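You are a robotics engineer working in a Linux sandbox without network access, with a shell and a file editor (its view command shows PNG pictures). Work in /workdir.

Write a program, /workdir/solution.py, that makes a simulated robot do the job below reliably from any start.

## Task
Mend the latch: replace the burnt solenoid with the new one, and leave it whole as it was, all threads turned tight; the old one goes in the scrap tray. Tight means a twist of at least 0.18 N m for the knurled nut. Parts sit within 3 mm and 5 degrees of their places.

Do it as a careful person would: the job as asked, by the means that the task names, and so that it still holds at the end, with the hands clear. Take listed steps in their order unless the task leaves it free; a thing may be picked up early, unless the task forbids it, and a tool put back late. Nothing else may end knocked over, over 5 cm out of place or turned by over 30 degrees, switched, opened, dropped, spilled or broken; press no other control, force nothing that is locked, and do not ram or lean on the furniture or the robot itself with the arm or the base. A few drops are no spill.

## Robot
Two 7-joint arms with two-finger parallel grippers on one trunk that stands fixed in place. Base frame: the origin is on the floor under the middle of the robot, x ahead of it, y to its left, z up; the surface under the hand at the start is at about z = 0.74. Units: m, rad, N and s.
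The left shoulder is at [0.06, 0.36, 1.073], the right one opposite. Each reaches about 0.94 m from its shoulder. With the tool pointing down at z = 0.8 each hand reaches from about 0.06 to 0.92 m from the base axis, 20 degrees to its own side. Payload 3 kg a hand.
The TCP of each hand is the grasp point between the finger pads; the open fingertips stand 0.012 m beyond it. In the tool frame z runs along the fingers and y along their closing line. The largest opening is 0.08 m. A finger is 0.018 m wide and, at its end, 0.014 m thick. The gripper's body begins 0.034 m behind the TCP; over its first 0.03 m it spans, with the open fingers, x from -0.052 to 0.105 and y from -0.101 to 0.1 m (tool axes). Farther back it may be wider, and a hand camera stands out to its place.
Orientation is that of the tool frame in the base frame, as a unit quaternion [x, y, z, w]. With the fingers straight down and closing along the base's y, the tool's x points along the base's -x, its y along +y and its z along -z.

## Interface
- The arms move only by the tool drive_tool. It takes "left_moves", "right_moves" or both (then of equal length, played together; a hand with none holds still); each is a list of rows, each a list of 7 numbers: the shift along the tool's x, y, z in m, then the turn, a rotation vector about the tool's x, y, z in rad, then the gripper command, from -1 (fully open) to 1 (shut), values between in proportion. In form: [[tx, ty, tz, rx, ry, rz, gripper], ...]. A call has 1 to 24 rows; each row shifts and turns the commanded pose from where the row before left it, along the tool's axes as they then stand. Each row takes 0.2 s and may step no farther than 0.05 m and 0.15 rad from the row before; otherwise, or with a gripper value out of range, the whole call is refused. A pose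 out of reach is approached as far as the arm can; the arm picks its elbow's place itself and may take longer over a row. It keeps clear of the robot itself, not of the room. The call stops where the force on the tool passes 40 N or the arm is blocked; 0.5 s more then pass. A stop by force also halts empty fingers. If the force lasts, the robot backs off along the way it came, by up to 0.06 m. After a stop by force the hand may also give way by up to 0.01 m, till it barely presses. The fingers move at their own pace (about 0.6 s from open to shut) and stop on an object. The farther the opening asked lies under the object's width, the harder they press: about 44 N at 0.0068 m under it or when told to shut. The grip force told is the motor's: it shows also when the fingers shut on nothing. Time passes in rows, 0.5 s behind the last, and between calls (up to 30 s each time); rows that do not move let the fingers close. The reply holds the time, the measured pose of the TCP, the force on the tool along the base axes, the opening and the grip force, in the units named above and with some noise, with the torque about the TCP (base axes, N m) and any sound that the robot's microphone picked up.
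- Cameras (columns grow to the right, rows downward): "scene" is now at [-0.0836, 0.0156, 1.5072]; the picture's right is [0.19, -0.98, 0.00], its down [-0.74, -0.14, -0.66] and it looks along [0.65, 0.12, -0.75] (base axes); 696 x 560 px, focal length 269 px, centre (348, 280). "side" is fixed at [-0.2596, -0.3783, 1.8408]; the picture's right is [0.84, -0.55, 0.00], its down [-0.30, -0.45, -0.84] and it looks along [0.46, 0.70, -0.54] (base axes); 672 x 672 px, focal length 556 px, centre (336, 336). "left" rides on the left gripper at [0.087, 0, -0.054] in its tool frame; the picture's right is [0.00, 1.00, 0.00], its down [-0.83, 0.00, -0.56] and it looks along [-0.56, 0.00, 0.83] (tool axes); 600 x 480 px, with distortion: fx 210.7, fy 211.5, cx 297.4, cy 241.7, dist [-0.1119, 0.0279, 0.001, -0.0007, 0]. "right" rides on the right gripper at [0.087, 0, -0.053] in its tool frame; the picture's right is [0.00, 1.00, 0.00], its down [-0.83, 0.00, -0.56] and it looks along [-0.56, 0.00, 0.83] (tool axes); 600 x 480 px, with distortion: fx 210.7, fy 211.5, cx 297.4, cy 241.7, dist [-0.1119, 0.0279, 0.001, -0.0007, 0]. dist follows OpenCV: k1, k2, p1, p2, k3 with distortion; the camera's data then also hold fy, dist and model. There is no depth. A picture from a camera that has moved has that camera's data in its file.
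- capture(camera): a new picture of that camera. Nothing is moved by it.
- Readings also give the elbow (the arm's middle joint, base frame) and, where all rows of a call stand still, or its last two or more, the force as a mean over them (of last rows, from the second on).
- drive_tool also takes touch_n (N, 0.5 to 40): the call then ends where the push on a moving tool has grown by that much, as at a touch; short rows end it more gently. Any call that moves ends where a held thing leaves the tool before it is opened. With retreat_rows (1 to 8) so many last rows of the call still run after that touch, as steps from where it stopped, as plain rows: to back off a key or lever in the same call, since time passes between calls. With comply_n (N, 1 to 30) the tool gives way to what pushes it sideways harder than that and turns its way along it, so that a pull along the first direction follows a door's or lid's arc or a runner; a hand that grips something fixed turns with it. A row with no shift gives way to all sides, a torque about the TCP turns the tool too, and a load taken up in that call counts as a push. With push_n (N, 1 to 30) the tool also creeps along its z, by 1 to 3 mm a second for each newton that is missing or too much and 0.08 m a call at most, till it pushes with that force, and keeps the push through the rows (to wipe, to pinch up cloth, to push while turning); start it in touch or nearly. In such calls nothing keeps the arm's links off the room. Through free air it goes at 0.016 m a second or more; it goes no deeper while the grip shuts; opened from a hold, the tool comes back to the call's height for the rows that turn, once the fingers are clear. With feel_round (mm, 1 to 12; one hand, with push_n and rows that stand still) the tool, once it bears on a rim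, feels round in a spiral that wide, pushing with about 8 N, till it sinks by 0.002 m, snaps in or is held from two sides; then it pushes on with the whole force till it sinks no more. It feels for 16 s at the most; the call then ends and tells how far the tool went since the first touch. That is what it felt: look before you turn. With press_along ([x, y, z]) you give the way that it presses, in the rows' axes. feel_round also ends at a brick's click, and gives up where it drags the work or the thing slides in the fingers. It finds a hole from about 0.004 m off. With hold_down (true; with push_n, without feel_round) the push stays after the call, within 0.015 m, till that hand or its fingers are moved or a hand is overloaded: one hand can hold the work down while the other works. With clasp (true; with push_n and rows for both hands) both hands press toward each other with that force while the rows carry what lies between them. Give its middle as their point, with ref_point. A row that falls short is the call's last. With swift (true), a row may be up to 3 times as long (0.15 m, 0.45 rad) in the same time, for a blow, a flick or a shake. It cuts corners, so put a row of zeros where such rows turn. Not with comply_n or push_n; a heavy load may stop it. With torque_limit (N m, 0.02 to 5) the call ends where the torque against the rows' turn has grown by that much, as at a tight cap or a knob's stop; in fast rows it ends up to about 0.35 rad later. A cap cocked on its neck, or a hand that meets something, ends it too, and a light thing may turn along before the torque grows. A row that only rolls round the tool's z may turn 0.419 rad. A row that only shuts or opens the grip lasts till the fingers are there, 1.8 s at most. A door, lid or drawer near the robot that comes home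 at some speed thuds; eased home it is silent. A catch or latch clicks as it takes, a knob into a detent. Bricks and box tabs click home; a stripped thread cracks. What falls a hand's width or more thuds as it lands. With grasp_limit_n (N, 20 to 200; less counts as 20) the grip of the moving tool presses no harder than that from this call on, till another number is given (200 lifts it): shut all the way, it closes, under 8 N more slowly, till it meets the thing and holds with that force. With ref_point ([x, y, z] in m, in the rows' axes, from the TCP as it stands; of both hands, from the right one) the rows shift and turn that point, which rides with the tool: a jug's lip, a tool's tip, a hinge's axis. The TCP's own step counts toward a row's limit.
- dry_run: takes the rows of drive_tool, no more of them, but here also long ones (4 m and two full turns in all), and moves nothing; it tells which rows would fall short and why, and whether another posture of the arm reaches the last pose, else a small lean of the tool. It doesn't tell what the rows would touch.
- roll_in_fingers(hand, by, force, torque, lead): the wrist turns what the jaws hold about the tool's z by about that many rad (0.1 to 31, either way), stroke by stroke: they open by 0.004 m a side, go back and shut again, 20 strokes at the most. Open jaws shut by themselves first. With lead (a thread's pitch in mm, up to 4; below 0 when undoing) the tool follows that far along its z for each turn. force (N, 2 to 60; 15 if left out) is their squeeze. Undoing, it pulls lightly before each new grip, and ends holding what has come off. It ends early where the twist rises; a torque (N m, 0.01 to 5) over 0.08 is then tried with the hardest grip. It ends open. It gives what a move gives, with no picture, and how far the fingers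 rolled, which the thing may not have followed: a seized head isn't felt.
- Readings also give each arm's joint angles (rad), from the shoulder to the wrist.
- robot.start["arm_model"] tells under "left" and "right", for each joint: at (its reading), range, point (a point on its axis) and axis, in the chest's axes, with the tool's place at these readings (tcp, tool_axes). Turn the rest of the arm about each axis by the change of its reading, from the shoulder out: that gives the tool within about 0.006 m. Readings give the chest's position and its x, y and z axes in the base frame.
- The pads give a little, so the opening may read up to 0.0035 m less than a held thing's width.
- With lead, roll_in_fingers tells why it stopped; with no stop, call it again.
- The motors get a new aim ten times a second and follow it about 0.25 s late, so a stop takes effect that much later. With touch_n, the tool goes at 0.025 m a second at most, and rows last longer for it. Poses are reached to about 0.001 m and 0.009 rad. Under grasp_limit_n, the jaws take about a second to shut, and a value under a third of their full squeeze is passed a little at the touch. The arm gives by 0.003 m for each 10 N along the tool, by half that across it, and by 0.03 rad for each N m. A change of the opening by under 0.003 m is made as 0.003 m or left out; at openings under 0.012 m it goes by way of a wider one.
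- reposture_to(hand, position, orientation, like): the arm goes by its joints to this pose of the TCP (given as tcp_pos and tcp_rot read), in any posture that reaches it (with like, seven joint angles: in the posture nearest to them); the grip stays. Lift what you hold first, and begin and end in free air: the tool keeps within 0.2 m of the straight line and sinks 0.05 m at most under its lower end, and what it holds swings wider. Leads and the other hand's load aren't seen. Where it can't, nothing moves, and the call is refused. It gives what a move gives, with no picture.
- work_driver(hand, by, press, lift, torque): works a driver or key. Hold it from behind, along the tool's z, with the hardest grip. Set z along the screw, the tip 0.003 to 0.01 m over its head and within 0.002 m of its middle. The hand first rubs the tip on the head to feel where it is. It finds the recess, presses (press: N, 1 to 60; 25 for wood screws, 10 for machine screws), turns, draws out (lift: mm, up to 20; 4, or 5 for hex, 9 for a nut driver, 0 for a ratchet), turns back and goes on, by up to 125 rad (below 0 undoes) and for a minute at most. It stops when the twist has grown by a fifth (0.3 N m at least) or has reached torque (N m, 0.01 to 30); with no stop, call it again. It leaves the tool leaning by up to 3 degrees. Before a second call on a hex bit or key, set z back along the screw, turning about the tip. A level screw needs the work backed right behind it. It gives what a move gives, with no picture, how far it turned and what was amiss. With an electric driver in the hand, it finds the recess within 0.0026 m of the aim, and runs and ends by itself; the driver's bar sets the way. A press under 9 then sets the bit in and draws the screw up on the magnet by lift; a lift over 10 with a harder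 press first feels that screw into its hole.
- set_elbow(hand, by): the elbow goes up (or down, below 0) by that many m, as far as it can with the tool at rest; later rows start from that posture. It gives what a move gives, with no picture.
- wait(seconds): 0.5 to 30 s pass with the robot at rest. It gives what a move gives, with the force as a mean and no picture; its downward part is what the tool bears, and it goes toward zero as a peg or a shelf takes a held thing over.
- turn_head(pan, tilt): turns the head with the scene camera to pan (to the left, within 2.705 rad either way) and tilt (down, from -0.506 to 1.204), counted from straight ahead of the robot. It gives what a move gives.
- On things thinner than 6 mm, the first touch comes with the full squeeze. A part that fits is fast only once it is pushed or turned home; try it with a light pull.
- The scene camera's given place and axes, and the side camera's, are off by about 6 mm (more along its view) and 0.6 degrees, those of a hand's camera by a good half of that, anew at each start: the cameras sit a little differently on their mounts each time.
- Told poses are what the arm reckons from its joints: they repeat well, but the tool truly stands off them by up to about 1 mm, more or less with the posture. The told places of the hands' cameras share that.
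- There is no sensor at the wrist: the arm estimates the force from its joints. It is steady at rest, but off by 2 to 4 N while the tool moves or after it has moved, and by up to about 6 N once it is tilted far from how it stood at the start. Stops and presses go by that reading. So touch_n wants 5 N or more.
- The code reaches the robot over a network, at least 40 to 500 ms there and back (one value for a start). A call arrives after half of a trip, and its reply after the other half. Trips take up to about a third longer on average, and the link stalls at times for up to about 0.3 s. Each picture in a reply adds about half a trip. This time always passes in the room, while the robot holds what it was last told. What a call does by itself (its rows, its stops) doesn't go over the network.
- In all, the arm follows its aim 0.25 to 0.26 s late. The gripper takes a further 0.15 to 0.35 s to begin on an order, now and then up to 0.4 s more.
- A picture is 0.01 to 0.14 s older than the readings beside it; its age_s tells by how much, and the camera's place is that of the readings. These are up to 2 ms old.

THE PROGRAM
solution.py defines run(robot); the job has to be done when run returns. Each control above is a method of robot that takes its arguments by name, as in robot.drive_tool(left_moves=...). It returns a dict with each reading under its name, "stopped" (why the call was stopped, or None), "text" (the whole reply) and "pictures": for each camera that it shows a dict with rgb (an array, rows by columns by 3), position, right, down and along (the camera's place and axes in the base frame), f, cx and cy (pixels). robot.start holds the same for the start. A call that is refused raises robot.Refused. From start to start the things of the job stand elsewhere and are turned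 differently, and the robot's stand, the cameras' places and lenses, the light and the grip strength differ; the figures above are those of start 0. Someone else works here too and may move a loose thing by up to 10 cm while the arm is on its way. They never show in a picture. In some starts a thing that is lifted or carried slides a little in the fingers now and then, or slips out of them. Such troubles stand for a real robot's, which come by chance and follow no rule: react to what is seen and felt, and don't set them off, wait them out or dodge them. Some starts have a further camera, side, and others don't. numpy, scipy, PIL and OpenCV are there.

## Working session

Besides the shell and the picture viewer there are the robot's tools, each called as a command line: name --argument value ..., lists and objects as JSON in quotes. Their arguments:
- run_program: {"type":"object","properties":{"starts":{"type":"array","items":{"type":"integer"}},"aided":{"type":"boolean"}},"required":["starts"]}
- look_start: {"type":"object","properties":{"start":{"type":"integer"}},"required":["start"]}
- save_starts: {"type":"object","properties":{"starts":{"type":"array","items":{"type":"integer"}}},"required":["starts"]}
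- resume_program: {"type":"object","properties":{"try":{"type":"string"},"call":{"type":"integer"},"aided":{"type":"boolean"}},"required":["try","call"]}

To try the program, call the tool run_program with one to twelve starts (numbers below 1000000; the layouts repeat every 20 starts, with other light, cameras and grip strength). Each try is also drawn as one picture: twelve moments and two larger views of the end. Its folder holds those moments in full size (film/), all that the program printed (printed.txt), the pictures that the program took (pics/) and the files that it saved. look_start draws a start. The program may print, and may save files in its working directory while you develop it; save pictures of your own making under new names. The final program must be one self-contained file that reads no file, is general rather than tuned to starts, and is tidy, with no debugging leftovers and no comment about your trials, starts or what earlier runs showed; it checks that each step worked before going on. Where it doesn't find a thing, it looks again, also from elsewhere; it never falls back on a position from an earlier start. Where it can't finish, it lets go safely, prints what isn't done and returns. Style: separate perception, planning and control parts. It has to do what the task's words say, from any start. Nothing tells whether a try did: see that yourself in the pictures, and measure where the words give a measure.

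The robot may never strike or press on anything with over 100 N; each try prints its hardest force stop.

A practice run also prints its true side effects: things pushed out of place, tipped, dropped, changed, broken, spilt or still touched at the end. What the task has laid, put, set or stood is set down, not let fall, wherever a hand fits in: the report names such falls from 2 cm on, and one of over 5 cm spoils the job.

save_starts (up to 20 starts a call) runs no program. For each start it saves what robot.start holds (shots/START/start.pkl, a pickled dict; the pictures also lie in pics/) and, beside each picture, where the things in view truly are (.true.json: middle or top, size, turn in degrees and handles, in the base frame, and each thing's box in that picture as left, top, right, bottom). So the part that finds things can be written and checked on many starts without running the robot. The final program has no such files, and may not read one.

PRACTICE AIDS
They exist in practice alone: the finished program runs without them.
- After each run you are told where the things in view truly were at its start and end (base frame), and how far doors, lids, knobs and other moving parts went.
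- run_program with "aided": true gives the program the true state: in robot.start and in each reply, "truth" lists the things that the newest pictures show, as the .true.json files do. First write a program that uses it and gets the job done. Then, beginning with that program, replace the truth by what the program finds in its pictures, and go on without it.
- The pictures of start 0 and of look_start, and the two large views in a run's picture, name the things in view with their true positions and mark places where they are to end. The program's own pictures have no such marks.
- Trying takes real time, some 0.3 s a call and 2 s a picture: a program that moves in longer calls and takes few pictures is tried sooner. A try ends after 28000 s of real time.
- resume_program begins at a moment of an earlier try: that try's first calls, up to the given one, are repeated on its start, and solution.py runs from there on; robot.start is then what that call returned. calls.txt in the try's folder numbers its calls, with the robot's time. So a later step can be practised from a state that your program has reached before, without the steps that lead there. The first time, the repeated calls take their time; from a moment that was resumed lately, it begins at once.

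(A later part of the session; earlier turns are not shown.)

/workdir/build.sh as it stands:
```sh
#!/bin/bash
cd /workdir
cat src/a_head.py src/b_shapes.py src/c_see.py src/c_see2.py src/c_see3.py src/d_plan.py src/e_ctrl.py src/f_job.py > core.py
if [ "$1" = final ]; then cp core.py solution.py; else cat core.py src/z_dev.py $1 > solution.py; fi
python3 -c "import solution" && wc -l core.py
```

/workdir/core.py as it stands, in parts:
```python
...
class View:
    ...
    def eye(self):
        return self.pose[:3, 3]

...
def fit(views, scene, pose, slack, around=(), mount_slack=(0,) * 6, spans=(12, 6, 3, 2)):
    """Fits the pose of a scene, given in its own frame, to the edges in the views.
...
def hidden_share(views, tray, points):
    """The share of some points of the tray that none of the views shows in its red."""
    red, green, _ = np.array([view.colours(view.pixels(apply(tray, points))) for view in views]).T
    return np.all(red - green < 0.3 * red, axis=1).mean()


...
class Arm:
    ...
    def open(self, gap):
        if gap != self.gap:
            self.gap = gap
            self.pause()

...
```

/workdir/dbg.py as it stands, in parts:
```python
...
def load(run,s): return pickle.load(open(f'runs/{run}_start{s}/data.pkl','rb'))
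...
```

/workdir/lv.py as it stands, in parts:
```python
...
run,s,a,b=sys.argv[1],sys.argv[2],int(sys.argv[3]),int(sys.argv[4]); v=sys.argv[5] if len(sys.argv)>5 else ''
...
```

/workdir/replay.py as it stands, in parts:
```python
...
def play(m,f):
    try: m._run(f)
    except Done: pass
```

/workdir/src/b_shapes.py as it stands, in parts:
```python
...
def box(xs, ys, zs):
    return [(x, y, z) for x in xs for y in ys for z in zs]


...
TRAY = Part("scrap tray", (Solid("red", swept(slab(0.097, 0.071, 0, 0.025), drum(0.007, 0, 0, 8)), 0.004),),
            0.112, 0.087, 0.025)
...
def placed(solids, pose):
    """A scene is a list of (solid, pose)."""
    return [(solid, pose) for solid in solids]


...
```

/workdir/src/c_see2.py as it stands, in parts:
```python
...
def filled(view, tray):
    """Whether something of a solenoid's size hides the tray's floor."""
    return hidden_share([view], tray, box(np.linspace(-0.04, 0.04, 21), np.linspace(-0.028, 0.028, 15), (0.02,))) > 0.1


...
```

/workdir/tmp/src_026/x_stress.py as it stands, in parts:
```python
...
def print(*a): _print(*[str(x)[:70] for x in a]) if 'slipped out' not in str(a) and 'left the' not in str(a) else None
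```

```bash
cd /workdir && cat > t33.py <<'E'
from dbg import *
cases=pickle.load(open('tmp/trays.pkl','rb'))
rim = (box(np.linspace(-0.048, 0.048, 25), (-0.039, 0.039), (0.024,))+ box((-0.052, 0.052), np.linspace(-0.035, 0.035, 19), (0.024,)))
fl=box(np.linspace(-0.04, 0.04, 21), np.linspace(-0.028, 0.028, 15), (0.02,))
R=[];S=[]
for c in cases:
    v=c[2]; f=fit([v],placed(TRAY.solids,np.eye(4)),c[3],(0.01,0.01,0,0,0,0.2),c[4]); S.append(f.support)
    if c[1]!='over_tray': R.append((round(hidden_share([v],f.pose,rim),3),round(hidden_share([v],f.pose,fl),2)))
print(np.sort(S).round(2)); print(sorted(r[0] for r in R)[-12:]); print(np.sort([r[1] for r in R]))
E
python3 t33.py; grep -n "rest(" src/x_stress.py src/z_dev.py
```

```text
[0.55 0.55 0.59 0.61 0.62 0.65 0.65 0.66 0.66 0.67 0.67 0.69 0.69 0.69
 0.75 0.76 0.77 0.77 0.79 0.79 0.79 0.81 0.82 0.82 0.82 0.83 0.83 0.83
 0.83 0.85 0.85 0.85 0.86 0.87 0.88 0.88 0.88 0.89 0.9  0.9  0.9  0.9
 0.9  0.91 0.91 0.91 0.91 0.91 0.92 0.92 0.92 0.92 0.92 0.92 0.92 0.93
 0.93 0.94 0.94 0.94 0.95 0.95 0.95 0.95 0.95 0.95 0.95 0.95 0.96 0.97
 0.97 0.97 0.97 0.97 0.98 0.99 0.99 0.99 0.99 0.99 0.99]
[np.float64(0.0), np.float64(0.0), np.float64(0.0), np.float64(0.0), np.float64(0.0), np.float64(0.0), np.float64(0.0), np.float64(0.0), np.float64(0.0), np.float64(0.045), np.float64(0.057), np.float64(0.102)]
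[0.   0.   0.   0.   0.   0.   0.   0.   0.   0.   0.   0.   0.   0.
 0.   0.   0.   0.   0.   0.   0.   0.   0.   0.   0.   0.   0.   0.
 0.   0.   0.   0.   0.13 0.14 0.16 0.16 0.16 0.16 0.17 0.17 0.17 0.18
 0.19 0.19 0.19 0.2  0.22 0.22 0.22 0.23 0.24 0.24 0.24 0.24 0.24 0.25
 0.26]
```

```bash
cd /workdir && sed -i 's/(0.02,))) > 0.1$/(0.02,))) > 0.06/' src/c_see2.py && grep -n "> 0.06" src/c_see2.py && python3 - <<'E'
import glob,re,numpy as np
R=[]
for d in sorted(glob.glob('runs/02[1456]_start*')):
    cur=[]
    for l in open(d+'/log.txt'):
        if 'plunger_signs' in l: cur.append(eval(l.split('plunger_signs')[1]))
        elif cur: s=np.sum(cur,axis=0); R.append((round(s.max(),2),round(s.min(),2),d[5:])); cur=[]
print(len(R)); print(sorted(R)[:8]); print(sorted(R,key=lambda r:r[0]/max(r[1],1e-3))[:8])
E
```

```text
212:    return hidden_share([view], tray, box(np.linspace(-0.04, 0.04, 21), np.linspace(-0.028, 0.028, 15), (0.02,))) > 0.06Traceback (most recent call last):
  File "<stdin>", line 6, in <module>
  File "<string>", line 1
    [0.003 0.07 ]
     ^^^^^^^^^^
SyntaxError: invalid syntax. Perhaps you forgot a comma?
```

```bash
cd /workdir && cat > plg.py <<'E'
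import glob,re,sys,numpy as np
R=[]
for run in sys.argv[1:]:
  for d in sorted(glob.glob(f'runs/{run}_start*')):
    cur=[]
    for l in open(d+'/log.txt'):
        if 'plunger_signs' in l: cur.append([float(x) for x in re.findall(r'[\d.]+',l)])
        elif cur: s=np.sum(cur,axis=0); R.append((round(float(s.max()),2),round(float(s.min()),2),d[5:])); cur=[]
print(len(R)); print(sorted(R)[:8]); print(sorted(R,key=lambda r:r[0]/max(r[1],1e-3))[:8])
E
python3 plg.py 021 024 025 026; ./build.sh src/x_stress.py
```

```text
43
[(0.54, 0.02, '026_start104'), (0.57, 0.05, '026_start102'), (0.58, 0.02, '025_start12'), (0.62, 0.01, '025_start19'), (0.66, 0.03, '025_start18'), (0.67, 0.03, '025_start13'), (0.69, 0.01, '025_start16'), (0.72, 0.04, '025_start4')]
[(1.27, 0.12, '024_start11'), (0.57, 0.05, '026_start102'), (0.81, 0.06, '025_start13'), (0.84, 0.05, '024_start3'), (0.72, 0.04, '025_start4'), (0.94, 0.05, '025_start2'), (0.77, 0.04, '025_start17'), (0.66, 0.03, '025_start18')]
1812 core.py
```

run_program --starts '[101,104,106,107,108,109,110,111]' --aided true

```text
start 101: the program ran to its end; ended at 1291 s after 662 calls; force stops 0; side effects: latch nut on the floor; picture: runs/027_start101/film.png
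truly, at the start (base frame, m): solenoid middle [0.485, -0.136, 0.752], turned 149.0 degrees; latch cover middle [0.398, -0.099, 0.769], turned -90.0 degrees; knurled nut middle [0.398, -0.099, 0.793], turned -90.0 degrees; scrap tray top [0.302, -0.103, 0.744], turned -80.0 degrees; leaflet middle [0.755, -0.195, 0.873], turned -102.0 degrees; orange t-shirt middle [0.397, -0.606, 0.763], its own corners (two of the hem, then the upper outer ends) [[0.308, -0.626, 0.742], [0.378, -0.685, 0.755], [0.452, -0.694, 0.751], [0.362, -0.505, 0.741]], the middle of its top edge [0.504, -0.639, 0.754], 24% lying open; scrap tray middle [0.302, -0.103, 0.752], turned -80.0 degrees
truly, at the end (base frame, m): solenoid middle [0.398, -0.131, 0.765], turned -89.0 degrees; latch cover middle [0.398, -0.098, 0.769], turned -90.0 degrees; knurled nut middle [-0.208, 0.657, 0.013], turned 162.0 degrees; burnt solenoid middle [0.293, -0.1, 0.756], turned -25.0 degrees; scrap tray top [0.3, -0.103, 0.744], turned -80.0 degrees; scrap tray middle [0.3, -0.103, 0.752], turned -80.0 degrees; leaflet middle [0.755, -0.195, 0.873], turned -102.0 degrees
the fingers have no room at the nut; trying again
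the fingers have no room at the nut; trying again
the fingers have no room at the nut; trying again
the fingers have no room at the nut; trying again
the fingers have no room at the nut; trying again
the fingers have no room at the nut; trying again
the fingers have no room at the nut; giving up
Stopped: the fingers have no room at the nut. Not done: turn the nut t

start 104: the program ran to its end; ended at 2019 s after 960 calls; force stops 0; side effects: none; picture: runs/027_start104/film.png
truly, at the start (base frame, m): solenoid middle [0.595, -0.216, 0.752], turned -165.0 degrees; latch cover middle [0.498, 0.001, 0.769], turned -90.0 degrees; knurled nut middle [0.498, 0.001, 0.793], turned -90.0 degrees; scrap tray top [0.508, 0.159, 0.744], turned -6.0 degrees; scrap tray middle [0.508, 0.159, 0.752], turned -6.0 degrees; leaflet middle [0.774, 0.021, 0.873], turned -80.0 degrees; orange t-shirt middle [0.497, -0.506, 0.763], its own corners (two of the hem, then the upper outer ends) [[0.408, -0.526, 0.742], [0.478, -0.585, 0.755], [0.552, -0.594, 0.751], [0.462, -0.405, 0.741]], the middle of its top edge [0.604, -0.539, 0.754], 24% lying open
truly, at the end (base frame, m): solenoid middle [0.568, -0.135, 0.752], turned 22.0 degrees; latch cover middle [0.461, -0.18, 0.756], turned -85.0 degrees; knurled nut middle [0.63, -0.362, 0.748], turned -69.0 degrees; burnt solenoid middle [0.511, 0.164, 0.756], turned -131.0 degrees; scrap tray top [0.508, 0.159, 0.744], turned -6.0 degrees; leaflet middle [0.774, 0.021, 0.873], turned -80.0 degrees; scrap tray middle [0.508, 0.159, 0.752], turned -6.0 degrees; orange t-shirt middle [0.497, -0.506, 0.763], its own corners (two of the hem, then the upper outer ends) [[0.408, -0.526, 0.742], [0.478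, -0.585, 0.755], [0.552, -0.594, 0.751], [0.462, -0.405, 0.741]], the middle of its top edge [0.604, -0.539, 0.754], 24% lying open
the new solenoid cannot be taken the right way round; trying again
the new solenoid cannot be taken the right way round; trying again
the new solenoid cannot be taken the right way round; trying again
the new solenoid cannot be taken the right way round; trying again
the new solenoid cannot be taken the right way round; trying again
the new solenoid cannot be taken the right way round; trying again
the new solenoid cannot be taken the right way round; giving up
Stopped: the new solenoid cannot be taken the right way round. Not don

start 106: the program ran to its end; ended at 917 s after 493 calls; force stops 0; side effects: none; picture: runs/027_start106/film.png
truly, at the start (base frame, m): solenoid middle [0.374, -0.065, 0.752], turned -28.0 degrees; latch cover middle [0.448, -0.049, 0.769], turned -90.0 degrees; knurled nut middle [0.448, -0.049, 0.793], turned -90.0 degrees; scrap tray top [0.434, 0.143, 0.744], turned -14.0 degrees; scrap tray middle [0.434, 0.143, 0.752], turned -14.0 degrees; orange t-shirt middle [0.447, -0.556, 0.763], its own corners (two of the hem, then the upper outer ends) [[0.358, -0.576, 0.742], [0.428, -0.635, 0.755], [0.502, -0.644, 0.751], [0.412, -0.455, 0.741]], the middle of its top edge [0.554, -0.589, 0.754], 24% lying open
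truly, at the end (base frame, m): solenoid middle [0.448, -0.081, 0.765], turned -90.0 degrees; latch cover middle [0.448, -0.049, 0.769], turned -90.0 degrees; knurled nut middle [0.448, -0.049, 0.793], turned -146.0 degrees; burnt solenoid middle [0.437, 0.15, 0.756], turned -68.0 degrees; scrap tray top [0.434, 0.143, 0.744], turned -14.0 degrees; orange t-shirt middle [0.447, -0.556, 0.763], its own corners (two of the hem, then the upper outer ends) [[0.358, -0.576, 0.742], [0.428, -0.635, 0.755], [0.502, -0.644, 0.751], [0.412, -0.455, 0.741]], the middle of its top edge [0.554, -0.589, 0.754], 24% lying open; scrap tray middle [0.434, 0.143, 0.752], turned -14.0 degrees
The latch is mended, and the burnt solenoid lies in the scrap tray.

start 107: the program ran to its end; ended at 1083 s after 556 calls; force stops 0; side effects: none; picture: runs/027_start107/film.png
truly, at the start (base frame, m): solenoid middle [0.598, -0.005, 0.752], turned -117.0 degrees; latch cover middle [0.498, 0.101, 0.769], turned -90.0 degrees; knurled nut middle [0.498, 0.101, 0.793], turned -90.0 degrees; scrap tray top [0.532, 0.273, 0.744], turned 1.0 degrees; scrap tray middle [0.532, 0.273, 0.752], turned 1.0 degrees; leaflet middle [0.839, 0.02, 0.873], turned -79.0 degrees; orange t-shirt middle [0.497, -0.406, 0.763], its own corners (two of the hem, then the upper outer ends) [[0.408, -0.426, 0.742], [0.478, -0.485, 0.755], [0.552, -0.494, 0.751], [0.462, -0.305, 0.741]], the middle of its top edge [0.604, -0.439, 0.754], 24% lying open
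truly, at the end (base frame, m): solenoid middle [0.498, 0.068, 0.765], turned -90.0 degrees; latch cover middle [0.498, 0.101, 0.769], turned -90.0 degrees; knurled nut middle [0.498, 0.101, 0.793], turned 155.0 degrees; burnt solenoid middle [0.53, 0.277, 0.756], turned -54.0 degrees; scrap tray top [0.532, 0.273, 0.744], turned 1.0 degrees; orange t-shirt middle [0.497, -0.406, 0.763], its own corners (two of the hem, then the upper outer ends) [[0.408, -0.426, 0.742], [0.478, -0.485, 0.755], [0.552, -0.494, 0.751], [0.462, -0.305, 0.741]], the middle of its top edge [0.604, -0.439, 0.754], 24% lying open; scrap tray middle [0.532, 0.273, 0.752], turned 1.0 degrees
the right hand fell short; trying again
The latch is mended, and the burnt solenoid lies in the scrap tray.

start 108: the program ran to its end; ended at 1407 s after 770 calls; force stops 1, the hardest at 40 N; side effects: none; picture: runs/027_start108/film.png
truly, at the start (base frame, m): solenoid middle [0.38, -0.258, 0.752], turned 87.0 degrees; latch cover middle [0.398, -0.049, 0.769], turned -90.0 degrees; knurled nut middle [0.398, -0.049, 0.793], turned -90.0 degrees; scrap tray top [0.403, 0.142, 0.744], turned 5.0 degrees; leaflet middle [0.749, -0.074, 0.873], turned -73.0 degrees; orange t-shirt middle [0.397, -0.556, 0.763], its own corners (two of the hem, then the upper outer ends) [[0.308, -0.576, 0.742], [0.378, -0.635, 0.755], [0.452, -0.644, 0.751], [0.362, -0.455, 0.741]], the middle of its top edge [0.504, -0.589, 0.754], 24% lying open; scrap tray middle [0.403, 0.142, 0.752], turned 5.0 degrees
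truly, at the end (base frame, m): solenoid middle [0.398, -0.081, 0.765], turned -90.0 degrees; latch cover middle [0.398, -0.049, 0.769], turned -90.0 degrees; knurled nut middle [0.398, -0.049, 0.793], turned 92.0 degrees; burnt solenoid middle [0.407, 0.136, 0.756], turned 130.0 degrees; scrap tray top [0.403, 0.142, 0.744], turned 5.0 degrees; orange t-shirt middle [0.397, -0.556, 0.763], its own corners (two of the hem, then the upper outer ends) [[0.308, -0.576, 0.742], [0.378, -0.635, 0.755], [0.452, -0.644, 0.751], [0.362, -0.455, 0.741]], the middle of its top edge [0.504, -0.589, 0.754], 24% lying open; scrap tray middle [0.403, 0.142, 0.752], turned 5.0 degrees
the right hand was stopped on its way (stopped in row 2 (right hand): 
the cover cannot be taken the right way round; trying again
the right hand fell short; trying again
The latch is mended, and the burnt solenoid lies in the scrap tray.

start 109: the program ran to its end; ended at 795 s after 390 calls; force stops 0; side effects: none; picture: runs/027_start109/film.png
truly, at the start (base frame, m): solenoid middle [0.578, 0.034, 0.752], turned 26.0 degrees; latch cover middle [0.498, 0.001, 0.769], turned -90.0 degrees; knurled nut middle [0.498, 0.001, 0.793], turned -90.0 degrees; scrap tray top [0.477, 0.168, 0.744], turned -14.0 degrees; scrap tray middle [0.477, 0.168, 0.752], turned -14.0 degrees; leaflet middle [0.781, -0.051, 0.873], turned -106.0 degrees; orange t-shirt middle [0.497, -0.506, 0.763], its own corners (two of the hem, then the upper outer ends) [[0.408, -0.526, 0.742], [0.478, -0.585, 0.755], [0.552, -0.594, 0.751], [0.462, -0.405, 0.741]], the middle of its top edge [0.604, -0.539, 0.754], 24% lying open
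truly, at the end (base frame, m): solenoid middle [0.498, -0.031, 0.765], turned -90.0 degrees; latch cover middle [0.498, 0.001, 0.769], turned -90.0 degrees; knurled nut middle [0.498, 0.001, 0.793], turned 126.0 degrees; burnt solenoid middle [0.475, 0.174, 0.756], turned -69.0 degrees; scrap tray top [0.477, 0.168, 0.744], turned -14.0 degrees; orange t-shirt middle [0.497, -0.506, 0.763], its own corners (two of the hem, then the upper outer ends) [[0.408, -0.526, 0.742], [0.478, -0.585, 0.755], [0.552, -0.594, 0.751], [0.462, -0.405, 0.741]], the middle of its top edge [0.604, -0.539, 0.754], 24% lying open; scrap tray middle [0.477, 0.168, 0.752], turned -14.0 degrees
the right hand was stopped on its way (stopped in row 5 (right hand): 
The latch is mended, and the burnt solenoid lies in the scrap tray.

start 110: the program ran to its end; ended at 592 s after 304 calls; force stops 0; side effects: none; picture: runs/027_start110/film.png
truly, at the start (base frame, m): solenoid middle [0.489, -0.016, 0.752], turned 37.0 degrees; latch cover middle [0.398, 0.001, 0.769], turned -90.0 degrees; knurled nut middle [0.398, 0.001, 0.793], turned -90.0 degrees; scrap tray top [0.415, 0.188, 0.744], turned -13.0 degrees; scrap tray middle [0.415, 0.188, 0.752], turned -13.0 degrees; leaflet middle [0.747, -0.114, 0.873], turned -82.0 degrees
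truly, at the end (base frame, m): solenoid middle [0.398, -0.031, 0.765], turned -90.0 degrees; latch cover middle [0.398, 0.001, 0.769], turned -90.0 degrees; knurled nut middle [0.398, 0.001, 0.793], turned 160.0 degrees; burnt solenoid middle [0.414, 0.192, 0.756], turned -68.0 degrees; scrap tray top [0.415, 0.188, 0.744], turned -13.0 degrees; orange t-shirt middle [0.397, -0.506, 0.763], its own corners (two of the hem, then the upper outer ends) [[0.308, -0.526, 0.742], [0.378, -0.585, 0.755], [0.452, -0.594, 0.751], [0.362, -0.405, 0.741]], the middle of its top edge [0.504, -0.539, 0.754], 24% lying open; scrap tray middle [0.415, 0.188, 0.752], turned -13.0 degrees
The latch is mended, and the burnt solenoid lies in the scrap tray.

start 111: the program ran to its end; ended at 802 s after 392 calls; force stops 0; side effects: none; picture: runs/027_start111/film.png
truly, at the start (base frame, m): solenoid middle [0.33, -0.002, 0.752], turned 58.0 degrees; latch cover middle [0.398, 0.001, 0.769], turned -90.0 degrees; knurled nut middle [0.398, 0.001, 0.793], turned -90.0 degrees; scrap tray top [0.343, 0.176, 0.744], turned -32.0 degrees; scrap tray middle [0.343, 0.176, 0.752], turned -32.0 degrees; leaflet middle [0.667, -0.017, 0.873], turned -74.0 degrees
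truly, at the end (base frame, m): solenoid middle [0.398, -0.031, 0.765], turned -91.0 degrees; latch cover middle [0.398, 0.001, 0.769], turned -90.0 degrees; knurled nut middle [0.398, 0.001, 0.793], turned 126.0 degrees; burnt solenoid middle [0.34, 0.18, 0.756], turned -86.0 degrees; scrap tray top [0.343, 0.176, 0.744], turned -32.0 degrees; orange t-shirt middle [0.397, -0.506, 0.763], its own corners (two of the hem, then the upper outer ends) [[0.308, -0.526, 0.742], [0.378, -0.585, 0.755], [0.452, -0.594, 0.751], [0.362, -0.405, 0.741]], the middle of its top edge [0.504, -0.539, 0.754], 24% lying open; scrap tray middle [0.343, 0.176, 0.752], turned -32.0 degrees
the right hand was stopped on its way (stopped in row 7 (right hand): 
The latch is mended, and the burnt solenoid lies in the scrap tray.
```

```bash
cd /workdir && python3 lv.py 027 101 0 2000 | awk '/INJECT nut/{n++} n>=1' | grep -n "" | tail -62 | head -44 | cut -c1-150; grep "TRUTH" runs/027_start101/log.txt | grep -o "'knurled': ([^)]*)" | uniq | tail -12
```

```text
88:#346 r 11 T8.0 [0.5523,0.0611,0.7591] [-0.0,-30.1,134.8] o 0.0242 38.6 TOUCH
89: find nut [550.6,55.2,752.5][-45.8,-90,0]
90:>> pick nut
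91: righting_grasp right [-8.7,-0,-18.3][-0,-40,180] w0.026 g0.04 False rest [-1.2,0,0.6][0,-5,-180]
92:#362 r 1 G [0.5374,0.0691,0.7571] [-0.1,50.1,134.5] o 0.0245 38.9 
93: parking_place [533.4,50.1,740.6][0,-5,-45.1]
94:>> set_down
95:#365 r 11 T8.0 [0.537,0.0477,0.7595] [0.0,-34.9,135.1] o 0.0245 39.1 TOUCH
96: find nut [534.2,49.2,740][0,0,133.3]
97:>> pick nut
98: proper_grasp right [0,0,-14.5][0,0,-90] w0.026 g0.042 True rest [0,0,0][0,0,0]
99:#384 r 1 G [0.534,0.0486,0.7536] [0.3,0.2,-136.6] o 0.0248 39.1 
100:>> insert
101:INJECT nut [ 39. -35. 61.]
102:#388 r 1 G [0.4334,-0.0602,0.8067] [0.0,0.0,-140.6] o 0.0 30.7 heard:thud 
103:!! refit_nut the nut has slipped out
104: find nut None
105: find nut None
106: find nut [425.7,-112.7,738.4][-0,-74.8,179.5]
107:>> pick nut
108: righting_grasp None
109:!! refit_nut the fingers have no room at the nut
110: find nut None
111: find nut None
112: find nut [434.7,-154.9,734.1][0,-6.4,-53]
113:>> pick nut
114: righting_grasp None
115:!! refit_nut the fingers have no room at the nut
116: find nut None
117: find nut None
118: find nut None
119: find nut [429.2,-152.6,730.2][0,-1.6,90.4]
120: find nut None
121: find nut None
122: find nut None
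123: find nut [433.3,-114,732.8][0,-0.4,43.9]
124:>> pick nut
125: righting_grasp None
126:!! refit_nut the fingers have no room at the nut
127: find nut [430.8,-116.7,730.7][0,-7.3,14.7]
128:>> pick nut
129: righting_grasp None
130:!! refit_nut the fingers have no room at the nut
131: find nut None
'knurled': ([0.535, 0.049, 0.748], -13.0, 0)
'knurled': ([0.536, 0.048, 0.748], -13.0, 0)
'knurled': ([0.535, 0.048, 0.758], -13.0, 0)
'knurled': ([0.435, -0.06, 0.801], -17.0, 0)
'knurled': ([0.487, 0.062, 0.753], 75.0, 90)
'knurled': ([0.488, 0.291, 0.139], 116.0, 89)
'knurled': ([0.447, 0.335, 0.023], -61.0, 83)
'knurled': ([0.317, 0.481, 0.013], -19.0, 90)
'knurled': ([0.111, 0.551, 0.013], 161.0, 90)
'knurled': ([-0.091, 0.618, 0.013], -18.0, 90)
'knurled': ([-0.193, 0.652, 0.013], 162.0, 90)
'knurled': ([-0.208, 0.657, 0.013], 162.0, 90)
```

```bash
cd /workdir && python3 lv.py 027 104 0 2000 | awk '/pick new/{n++} n>=1' | head -50 | cut -c1-150
```

```text
>> pick new solenoid
 proper_grasp right [0,0,-24][0,0,0] w0.024 g0.042 True rest [0,0,0][0,0,0]
#201 r 1 G [0.5889,-0.2164,0.764] [0.2,-0.0,14.7] o 0.0235 33.1 
>> insert
INJECT new solenoid [-98. -23. 52.]
#205 r 1 G [0.5213,-0.0966,0.8043] [0.1,-0.1,70.5] o 0.0 22.6 
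!! install the new solenoid has slipped out
 find new solenoid [517.2,-109,760][50.4,-90,0]
>> pick new solenoid
 righting_grasp left [-6.4,0,-6][180,-60,-0] w0.024 g0.036 False rest [-1,0,25.7][180,-5,-0]
#227 l 1 G [0.5152,-0.1106,0.7681] [0.2,-30.1,-129.5] o 0.0238 33.1 
 parking_place [394,-28,765.7][-180,-5,-135.3]
>> set_down
#230 l 11 T8.0 [0.3881,-0.0345,0.763] [0.2,55.1,-134.9] o 0.0238 33.1 TOUCH
 find new solenoid [393,-28.8,764][-180,0,-134.9]
>> pick new solenoid
 righting_grasp right [-9.2,-0,-0.3][130,-0,90] w0.052000000000000005 g0.076 False rest [-12,0,14][95,-0,90]
#249 r 1 G [0.389,-0.0247,0.7579] [0.4,50.2,135.2] o 0.051 33.2 
 parking_place [577.7,-144.8,754][95,-0,-157.8]
>> set_down
#252 r 11 T8.0 [0.5754,-0.1391,0.7591] [-0.2,-35.0,112.3] o 0.051 33.0 TOUCH
 find new solenoid [583,-142.1,752][-90,0,21.5]
>> pick new solenoid
 righting_grasp right [0,-12,-4][-90,0,0] w0.024 g0.036 False rest [0,-12,12][-90,0,0]
#269 r 1 G [0.5791,-0.131,0.7563] [0.2,0.2,21.3] o 0.0238 33.2 
 parking_place [577.8,-144.8,752][-90,0,22.2]
>> set_down
#272 r 10 T8.0 [0.5742,-0.1338,0.7565] [0.2,0.2,22.3] o 0.0238 33.1 TOUCH
 find new solenoid [577.5,-144.8,752][-90,0,21.9]
>> pick new solenoid
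 righting_grasp right [0,-12,-4][-90,0,0] w0.024 g0.036 False rest [0,-12,12][-90,0,0]
#290 r 1 G [0.573,-0.1342,0.7569] [0.2,-0.0,22.1] o 0.0238 33.5 
 parking_place [577.8,-144.8,752][-90,0,22.2]
>> set_down
#293 r 10 T8.0 [0.5731,-0.134,0.757] [0.2,-0.0,22.6] o 0.0238 33.3 TOUCH
 find new solenoid [577.8,-144.3,752][-90,-0,22.6]
>> pick new solenoid
 righting_grasp right [0,-12,-4][-90,0,0] w0.024 g0.036 False rest [0,-12,12][-90,0,0]
#311 r 1 G [0.5727,-0.1334,0.7559] [0.1,-0.0,22.7] o 0.0238 32.8 
 parking_place [577.8,-144.8,752][-90,0,22.2]
>> set_down
#314 r 10 T8.0 [0.5729,-0.1341,0.756] [0.0,0.0,22.3] o 0.0238 33.4 TOUCH
!! install the new solenoid cannot be taken the right way round
 find new solenoid [577.5,-144.2,752][-90,0,22.1]
>> pick new solenoid
 righting_grasp right [0,-12,-4][-90,0,0] w0.024 g0.036 False rest [0,-12,12][-90,0,0]
#334 r 1 G [0.5724,-0.1334,0.7563] [0.1,0.1,22.1] o 0.0238 32.4 
 parking_place [577.8,-144.8,752][-90,0,22.2]
>> set_down
#337 r 10 T8.0 [0.5727,-0.1336,0.7566] [0.1,0.1,22.1] o 0.0238 32.8 TOUCH
```

```bash
cd /workdir && cat t19.py | head -30; cat replay.py
```

```text
import sys,pickle
from replay import *
run,start=sys.argv[1],int(sys.argv[2])
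m,f=load(run,start)
orig=m.in_fingers; out=[]
NAMES={'nut':'knurled nut','cover':'latch cover','new solenoid':'solenoid'}
def hook(view,part,offset,around,resting):
    tr=[x for n,x in f.truth.items() if n.startswith(NAMES[part.name][:7])]
    out.append(dict(n=f.n,part=part.name,offset=offset.copy(),around=[(s.colour,s.corners,p) for s,p in around],resting=resting,mount=np.linalg.inv(view.told)@view.pose,truth=tr[0] if tr else None))
    return orig(view,part,offset,around,resting)
m.in_fingers=hook
play(m,f)
pickle.dump(out,open(f'tmp/inf_{run}_{start}.pkl','wb')); print(run,start,len(out),f.n,len(f.log))
# replay a logged run with its own solution.py; hooks may be set before
import importlib.util, pickle, cv2, numpy as np, sys
class Refused(Exception): pass
class Done(BaseException): pass
class Fake:
    Refused=Refused
    def __init__(s,run,start):
        s.start,s.log=pickle.load(open(f'runs/{run}_start{start}/log.pkl','rb')); s.n=0; s.truth={}
    def __getattr__(s,name):
        def call(**k):
            if s.n>=len(s.log): raise Done()
            nm,kk,e=s.log[s.n]; s.n+=1
            if nm!=name: print('DIVERGED',s.n,nm,name); raise Done()
            r=dict(e); r['pictures']={c:{**p,'rgb':cv2.imdecode(p['png'],-1)} for c,p in e['pictures'].items()}
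            for x in r.get('truth') or []: s.truth[x['name']]=x
            return r
        return call
def load(run,start):
    spec=importlib.util.spec_from_file_location(f'sol{run}_{start}',f'runs/{run}_start{start}/solution.py')
    m=importlib.util.module_from_spec(spec); sys.modules[spec.name]=m; spec.loader.exec_module(m); return m,Fake(run,start)
def play(m,f):
    try: m._run(f)
    except Done: pass
```

```bash
cd /workdir && cat > t34.py <<'E'
# t34.py run start ncall : replays up to a call, pickles the planning inputs seen
import sys,pickle
from replay import *
run,start,N=sys.argv[1],int(sys.argv[2]),int(sys.argv[3])
m,f=load(run,start); f.log=f.log[:N]; out=[]
plain=lambda bs:[(s.colour,s.corners,p) for s,p in bs]
rg,pp=m.righting_grasp,m.parking_place
def h1(part,pose,side,S):
    out.append(('rg',f.n,part.name,pose,side,plain(S.bodies),plain([S.leaflet]),list(S.failed))); return rg(part,pose,side,S)
def h2(g,now,latch,others,bench):
    out.append(('pp',f.n,g.part.name,(g.side,g.offset,g.width,g.gap,g.rest),now,latch,plain(others),bench.edges,plain([bench.leaflet]))); return pp(g,now,latch,others,bench)
m.righting_grasp,m.parking_place=h1,h2
play(m,f); pickle.dump(out,open(f'tmp/plan_{run}_{start}.pkl','wb')); print([(o[0],o[1],o[2]) for o in out])
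E
time python3 t34.py 027 104 295; python3 lv.py 027 108 0 2000 | grep -B14 -A8 "FORCE" | cut -c1-150
```

```text
the right hand fell short; trying again
DIVERGED 72 capture drive_tool
[('pp', 68, 'nut')]
>> pick new solenoid
 proper_grasp right [0,0,-24][0,0,180] w0.024 g0.042 False rest [0,0,0][0,0,0]
#239 r 1 G [0.3801,-0.2527,0.7633] [-0.0,0.3,86.3] o 0.0236 35.0 
 parking_place [381.7,-244.7,740][0,0,-68]
>> set_down
#242 r 10 T8.0 [0.3819,-0.2445,0.7633] [0.2,-0.0,111.8] o 0.0236 34.9 TOUCH
 find new solenoid [380.7,-244.2,740][0,0,111.3]
>> pick new solenoid
 proper_grasp right [0,0,-24][0,0,0] w0.024 g0.042 True rest [0,0,0][0,0,0]
#260 r 1 G [0.3808,-0.2445,0.7639] [0.3,0.0,-68.5] o 0.0234 35.1 
>> insert
INJECT new solenoid [-58. -0. 43.]
#265 r 1 G [0.3961,-0.1076,0.7937] [-0.2,-0.0,89.7] o 0.0234 35.2 
 in_fingers SLID [0,-0,-24][0,0,0] -> [-7.5,0.7,-25.4][-0,21.9,-0]
#271 r 2 [0.398,-0.0894,0.7996] [-0.2,-21.9,89.7] o 0.0234 35.4 FORCE
!! install the right hand was stopped on its way (stopped in row 2 (right hand): the force on the tool passed its limit at 40 N (the readings are from
 in_fingers same
 parking_place [381.7,-199.7,740][0,0,112]
>> set_down
#276 r 10 T8.0 [0.3842,-0.2019,0.7685] [-0.1,-21.9,112.2] o 0.0234 34.9 TOUCH
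 find new solenoid [378.7,-192.9,740][0,0,112.2]
>> pick new solenoid
 proper_grasp right [0,0,-24][0,0,0] w0.024 g0.042 True rest [0,0,0][0,0,0]
real	0m4.565s
user	0m4.807s
sys	0m0.189s
```

```bash
cd /workdir && python3 lv.py 027 108 0 2000 | awk '/INJECT cover/{n++} n>=1' | grep -v "^>>" | cut -c1-140 | awk '/pick nut|find nut/{if(m++>0 && c)exit} /cannot be taken/{c=1} {print}' | tail -52; for s in 107 108; do python3 lv.py 027 $s 0 2000 vj | grep -v TRUTH | grep -B6 -A12 -m1 "fell short" | cut -c1-220; done
```

```text
 parking_place [381.7,-199.7,740][0,0,-68]
#333 r 10 T8.0 [0.3804,-0.1978,0.7618] [-0.1,14.8,112.1] o 0.0236 34.6 TOUCH
 find new solenoid [380.2,-200.9,740][0,0,112.2]
 proper_grasp right [0,0,-24][0,0,0] w0.024 g0.042 True rest [0,0,0][0,0,0]
#351 r 1 G [0.3807,-0.2016,0.7639] [-0.1,-0.1,112.3] o 0.0234 35.0 
 in_fingers same
#358 r 8 T8.0 [0.3972,-0.0872,0.777] [-0.3,-0.2,89.7] o 0.0234 35.3 TOUCH
 find new solenoid [396.7,-87.6,753.5][-1.5,-0.3,89.5]
 find cover [526.1,-186.1,808][68.4,90,0]
 righting_grasp right [-10.5,0,-34.9][0,-35,0] w0.052 g0.068 False rest [-24,0,0][0,0,0]
#383 r 1 G [0.5343,-0.207,0.8375] [-0.1,-55.0,111.6] o 0.0517 34.9 
 parking_place [540.7,-236.9,740][0,0,112]
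#386 r 10 T8.0 [0.5307,-0.2108,0.7628] [0.0,34.9,111.9] o 0.0516 35.2 TOUCH
 find cover [540.9,-239,772][180,0,-68.7]
 righting_grasp right [-28.8,0,-8.7][180,-35,-0] w0.052 g0.068 False rest [-16,0,68][180,-90,0]
#404 r 1 G [0.5308,-0.2134,0.7624] [0.1,35.1,110.9] o 0.0518 35.2 
 parking_place [537.7,-214.5,808][-68,-90,0]
#407 r 10 T8.0 [0.5357,-0.2068,0.8357] [0.6,-54.7,111.3] o 0.0517 35.3 TOUCH
 find cover [526.9,-186,808][68.8,90,0]
 righting_grasp right [-10.5,0,-34.9][0,-35,0] w0.052 g0.068 False rest [-24,0,0][0,0,0]
#425 r 1 G [0.5344,-0.2068,0.8374] [0.3,-55.3,111.3] o 0.0517 35.0 
 parking_place [540.7,-236.9,740][0,0,112]
#428 r 10 T8.0 [0.5298,-0.2096,0.7626] [0.1,34.7,112.1] o 0.0517 35.3 TOUCH
 find cover [540.3,-237.6,772][180,0,-68.2]
 righting_grasp right [28.8,-0,-8.7][180,35,0] w0.052 g0.068 False rest [16,-0,68][180,90,0]
#446 r 1 G [0.5504,-0.2644,0.7628] [-0.4,-35.0,111.7] o 0.0516 35.3 
 parking_place [546.8,-363.7,808][90.5,90,0]
#449 r 10 T8.0 [0.5469,-0.3729,0.8368] [-0.1,55.1,89.4] o 0.0516 35.3 TOUCH
 find cover [546.8,-364.4,808][88.4,-90,0]
 righting_grasp right [-10.5,-0,-34.9][0,35,180] w0.052 g0.068 False rest [-24,-0,0][0,0,-180]
#467 r 1 G [0.546,-0.3866,0.8382] [0.2,-55.0,88.5] o 0.0518 34.7 
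 parking_place [546.5,-418.7,740][0,0,-90.5]
#470 r 10 T8.0 [0.5474,-0.3904,0.7629] [-0.1,35.1,89.7] o 0.0518 35.1 TOUCH
!! install the cover cannot be taken the right way round
 find cover [545.6,-421.3,740][0,0,-90.7]
 proper_grasp right [0,0,-18][0,0,0] w0.052 g0.08 True rest [0,0,0][0,0,0]
#489 r 1 G [0.5465,-0.4217,0.7586] [0.2,-0.4,-90.6] o 0.0517 34.5 
INJECT cover [-94. -39. 65.]
#494 r 1 G [0.4356,-0.1447,0.8051] [-0.4,-0.1,43.3] o 0.0 24.5 
!! install the cover has slipped out
 find cover [471.8,-181.5,740][0,0,-130.4]
 find cover [471.7,-180.9,740][0,0,49.7]
 proper_grasp right [0,0,-18][0,0,0] w0.052 g0.061 True rest [0,0,0][0,0,0]
#522 r 1 G [0.4721,-0.1812,0.7586] [-0.4,-0.1,49.8] o 0.0517 34.6 
 in_fingers same
#529 r 18 T8.0 [0.3978,-0.0505,0.7713] [-0.2,-0.0,89.5] o 0.0517 35.2 TOUCH
 find cover [397.1,-50.1,752.8][0.5,-0.1,-90.6]
 find nut [550.1,-3.9,756][-180,0,-122.6]
 righting_grasp right [3,-0,-1.7][155,0,-90] w0.026 g0.04 False rest [6.9,0,15.1][100,-0,-90]
#556 r 1 G [0.548,-0.0025,0.7559] [0.2,-25.1,-33.1] o 0.0245 35.8 
 parking_place [529.1,-223.3,755.1][100,0,22]
#560 r 11 T8.0 [0.5288,-0.2241,0.7586] [0.3,54.9,111.9] o 0.0245 35.2 TOUCH
#312 r 1 G [0.5752,0.0225,0.7594] [0.0,-35.2,173.1] o 0.0506 44.0 [0.1,1.2,0.7,1.3,-0.3,1.4,-2.3] 
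#313 r 2 [0.5741,0.0221,0.7683] [0.0,-35.2,173.1] o 0.0506 43.4 [0.1,1.2,0.7,1.3,-0.3,1.4,-2.3] 
 parking_place [604.4,-47.9,741][-5,0,112.4]
>> set_down
#314 r 16 T15.0 [0.5921,-0.0128,0.7748] [0.3,7.5,97.4] o 0.0506 43.2 [0.4,0.7,0.2,1.8,-0.4,0.7,-0.8] 
#315 r 16 T15.0 [0.605,-0.0423,0.7708] [0.0,44.4,32.4] o 0.0506 43.2 [0.5,1.5,0.0,0.4,-0.0,2.0,-0.0] right hand out of reach, approached as far as the arm can:row 14 (row 14: the arm is stretched; short by 0.003 
!! install the right hand fell short
>> let_go
#316 r 1 [0.6052,-0.0421,0.7709] [0.0,44.4,32.4] o 0.0506 43.5 [0.5,1.5,0.0,0.4,-0.0,2.0,-0.0] 
#317 r 4 [0.6051,-0.0426,0.7855] [0.1,44.5,32.4] o 0.0506 43.4 [0.5,1.3,-0.0,0.6,-0.0,2.0,-0.0] 
 in_fingers SLID [9.8,0,-14.9][-55,0,90] -> [9.8,0,-17.3][-55,0,90]
 parking_place [604.4,-62.9,741][-5,0,112.4]
>> set_down
#319 r 2 T15.0 [0.6049,-0.0475,0.7823] [0.2,45.6,30.0] o 0.0506 43.5 [0.5,1.4,-0.0,0.5,0.0,2.0,-0.0] right hand out of reach, approached as far as the arm can:row 1 (row 1: the arm is stretched; short by 0.006 m 
#320 r 4 [0.6048,-0.0482,0.7972] [0.3,45.6,29.9] o 0.0506 43.2 [0.5,1.3,0.0,0.6,-0.0,2.0,0.0] 
 in_fingers same
 parking_place [604.4,-62.9,741][-5,0,112.4]
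>> set_down
#322 r 2 T15.0 [0.6048,-0.0527,0.791] [0.3,46.5,28.0] o 0.0506 42.8 [0.5,1.5,0.0,0.4,0.0,2.1,0.0] right hand out of reach, approached as far as the arm can:row 1 (row 1: the arm is stretched; short by 0.008 m 
#641 r 1 G [0.3965,-0.0499,0.804] [0.2,0.4,-136.9] o 0.0242 28.1 [-0.5,0.7,1.1,2.4,-1.1,0.7,-2.4] 
#642 r 12 {'torque_limit': 0.2} [0.3955,-0.0493,0.8039] [0.1,0.1,176.9] o 0.0244 27.9 [-0.4,0.6,1.0,2.4,-1.0,0.6,-1.6] TORQUE
>> comes_tight
#643 r 1 [0.3968,-0.049,0.804] [0.1,0.1,-173.9] o 0.0425 0.2 [-0.4,0.6,1.0,2.4,-1.0,0.6,-1.8] 
#644 set_e r [0.3964,-0.0488,0.8037] [0.0,0.1,-173.9] o 0.0425 0.1 [0.4,0.3,0.3,2.5,-0.3,0.3,-2.3] right hand out of reach, approached as far as the arm can:row 1 
#645 r 4 [0.3962,-0.0496,0.8036] [-0.1,0.1,124.9] o 0.0425 0.0 [0.6,0.3,0.1,2.5,-0.1,0.3,-1.4] 
!! refit_nut the right hand fell short
>> let_go
#646 r 1 [0.3963,-0.0494,0.8038] [-0.1,0.2,125.5] o 0.0545 0.0 [0.6,0.3,0.1,2.5,-0.1,0.3,-1.4] 
#647 r 4 [0.3964,-0.0489,0.8499] [-0.1,0.2,126.0] o 0.0545 0.0 [0.6,0.2,0.1,2.5,-0.1,0.4,-1.4] 
>> refit_nut
>> locate nut
>> pick nut
>> unscrew
#648 r 1 [0.3963,-0.0488,0.8504] [-0.2,0.2,126.0] o 0.0419 0.1 [0.6,0.2,0.1,2.5,-0.1,0.4,-1.4] 
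#649 r 16 [0.3633,-0.3999,1.0807] [-0.0,-0.2,0.7] o 0.0419 0.1 [-0.1,-0.8,-0.1,2.8,-0.1,1.2,-0.1] 
#650 repos r [0.3597,-0.4,1.0802] [-0.1,-0.2,0.1] o 0.0419 0.2 [0.2,-0.9,-0.3,2.8,-0.2,1.2,0.1] 
#651 r 12 [0.3961,-0.0494,0.8339] [-0.2,0.4,-47.8] o 0.0419 0.1 [0.5,0.2,0.3,2.5,-0.1,0.4,1.7] 
#652 r 2 [0.3967,-0.0493,0.8338] [0.2,0.1,-47.1] o 0.0419 0.1 [0.5,0.2,0.3,2.5,-0.1,0.4,1.7] Exception ignored on flushing sys.stdout:
BrokenPipeError: [Errno 32] Broken pipe
```

```bash
cd /workdir && python3 - <<'E'
import pickle,glob,numpy as np
from scipy.spatial.transform import Rotation as R
L=pickle.load(open('runs/027_start108/log.pkl','rb'))[1]
for n in (642,643): print(L[n-1][2]['text'][:900],'\n')
out=[]
for d in sorted(glob.glob('runs/02[4567]_start*')):
    L=pickle.load(open(d+'/log.pkl','rb'))[1]
    for a,b in zip(L,L[1:]):
        if a[0]=='drive_tool' and a[2]['stopped'] and b[0]=='drive_tool' and 'right_moves' in a[1] and 'right_moves' in b[1] and not np.any(np.array(b[1]['right_moves'])[:,:6]):
            ang=np.degrees((R.from_quat(a[2]['right_tcp_rot']).inv()*R.from_quat(b[2]['right_tcp_rot'])).magnitude())
            out.append((a[1].get('torque_limit',0),round(float(ang),1)))
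for t in (0,0.2,0.3): x=sorted(o[1] for o in out if o[0]==t); print(t,len(x),x[len(x)//2],x[-14:])
E
```

```text
t: 1167.5
left_tcp_pos: [0.3594, 0.4007, 1.08]
left_tcp_rot: [0.001, 1.0, 0.002, 0.0]
left_ft_force: [0.5, -0.3, -0.2]
left_ft_torque: [0.03, -0.08, 0.42]
left_opening: 0.0796
left_finger_force: 0.0
left_joint angles: [0.187, -0.846, -0.281, 2.752, -0.227, 1.225, 0.075]
left_elbow: [-0.1169, 0.4173, 1.3419]
right_tcp_pos: [0.3955, -0.0493, 0.8039]
right_tcp_rot: [1.0, -0.027, 0.001, 0.001]
right_ft_force: [-0.8, -0.5, 2.2]
right_ft_torque: [-0.14, -0.16, -0.32]
right_opening: 0.0244
right_finger_force: 27.9
right_joint angles: [-0.37, 0.602, 0.981, 2.443, -1.023, 0.586, -1.632]
right_elbow: [0.287, -0.3749, 1.307]
right joints allow a turn about the tool's z of: [5.411, -1.92]
chest position: [-0.0003, 0.0004, 1.0731]
chest axes: [[1.0, 0.0, 0.0004], [0.0, 1.0, -0.0006], [-0.0004, 0.0006, 1.0]]
head pan, tilt: [-0.106, 0.977]
stops so far: 1, the hardest at 40 N
stopped in row 3 (right h 

t: 1168.7
left_tcp_pos: [0.3599, 0.4001, 1.08]
left_tcp_rot: [0.001, 1.0, 0.002, 0.0]
left_ft_force: [1.0, 0.2, 0.7]
left_mean force: [0.98, 0.0, 0.61]
left_ft_torque: [-0.21, 0.12, 0.08]
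left_opening: 0.0796
left_finger_force: 0.0
left_joint angles: [0.187, -0.846, -0.281, 2.752, -0.227, 1.225, 0.073]
left_elbow: [-0.1169, 0.4173, 1.3419]
right_tcp_pos: [0.3968, -0.049, 0.804]
right_tcp_rot: [0.999, 0.053, 0.001, 0.001]
right_ft_force: [-0.1, 1.5, 1.6]
right_mean force: [-1.22, 1.37, 1.54]
right_ft_torque: [-0.32, 0.01, -0.05]
right_opening: 0.0425
right_finger_force: 0.2
right_joint angles: [-0.389, 0.621, 0.998, 2.438, -1.045, 0.602, -1.78]
right_elbow: [0.2901, -0.3789, 1.3042]
right joints allow a turn about the tool's z of: [5.411, -1.92]
chest position: [-0.0, 0.0001, 1.073]
chest axes: [[1.0, 0.0, 0.0], [0.0, 1.0, 0.0], [0.0, 0.0, 1.0]]
head pan, tilt: [-0.106, 0.977]
stops so fa 

0 242 0.0 [0.5, 0.5, 0.5, 0.6, 0.6, 0.6, 0.6, 0.7, 0.8, 0.8, 0.8, 1.1, 2.0, 2.2]
0.2 87 0.1 [0.5, 0.5, 0.5, 0.5, 0.5, 0.5, 0.5, 0.5, 0.6, 0.6, 0.6, 0.6, 0.8, 9.2]
0.3 69 0.3 [0.6, 0.6, 0.6, 0.6, 0.6, 0.6, 0.6, 0.6, 0.7, 0.7, 0.7, 0.7, 0.8, 0.8]
```

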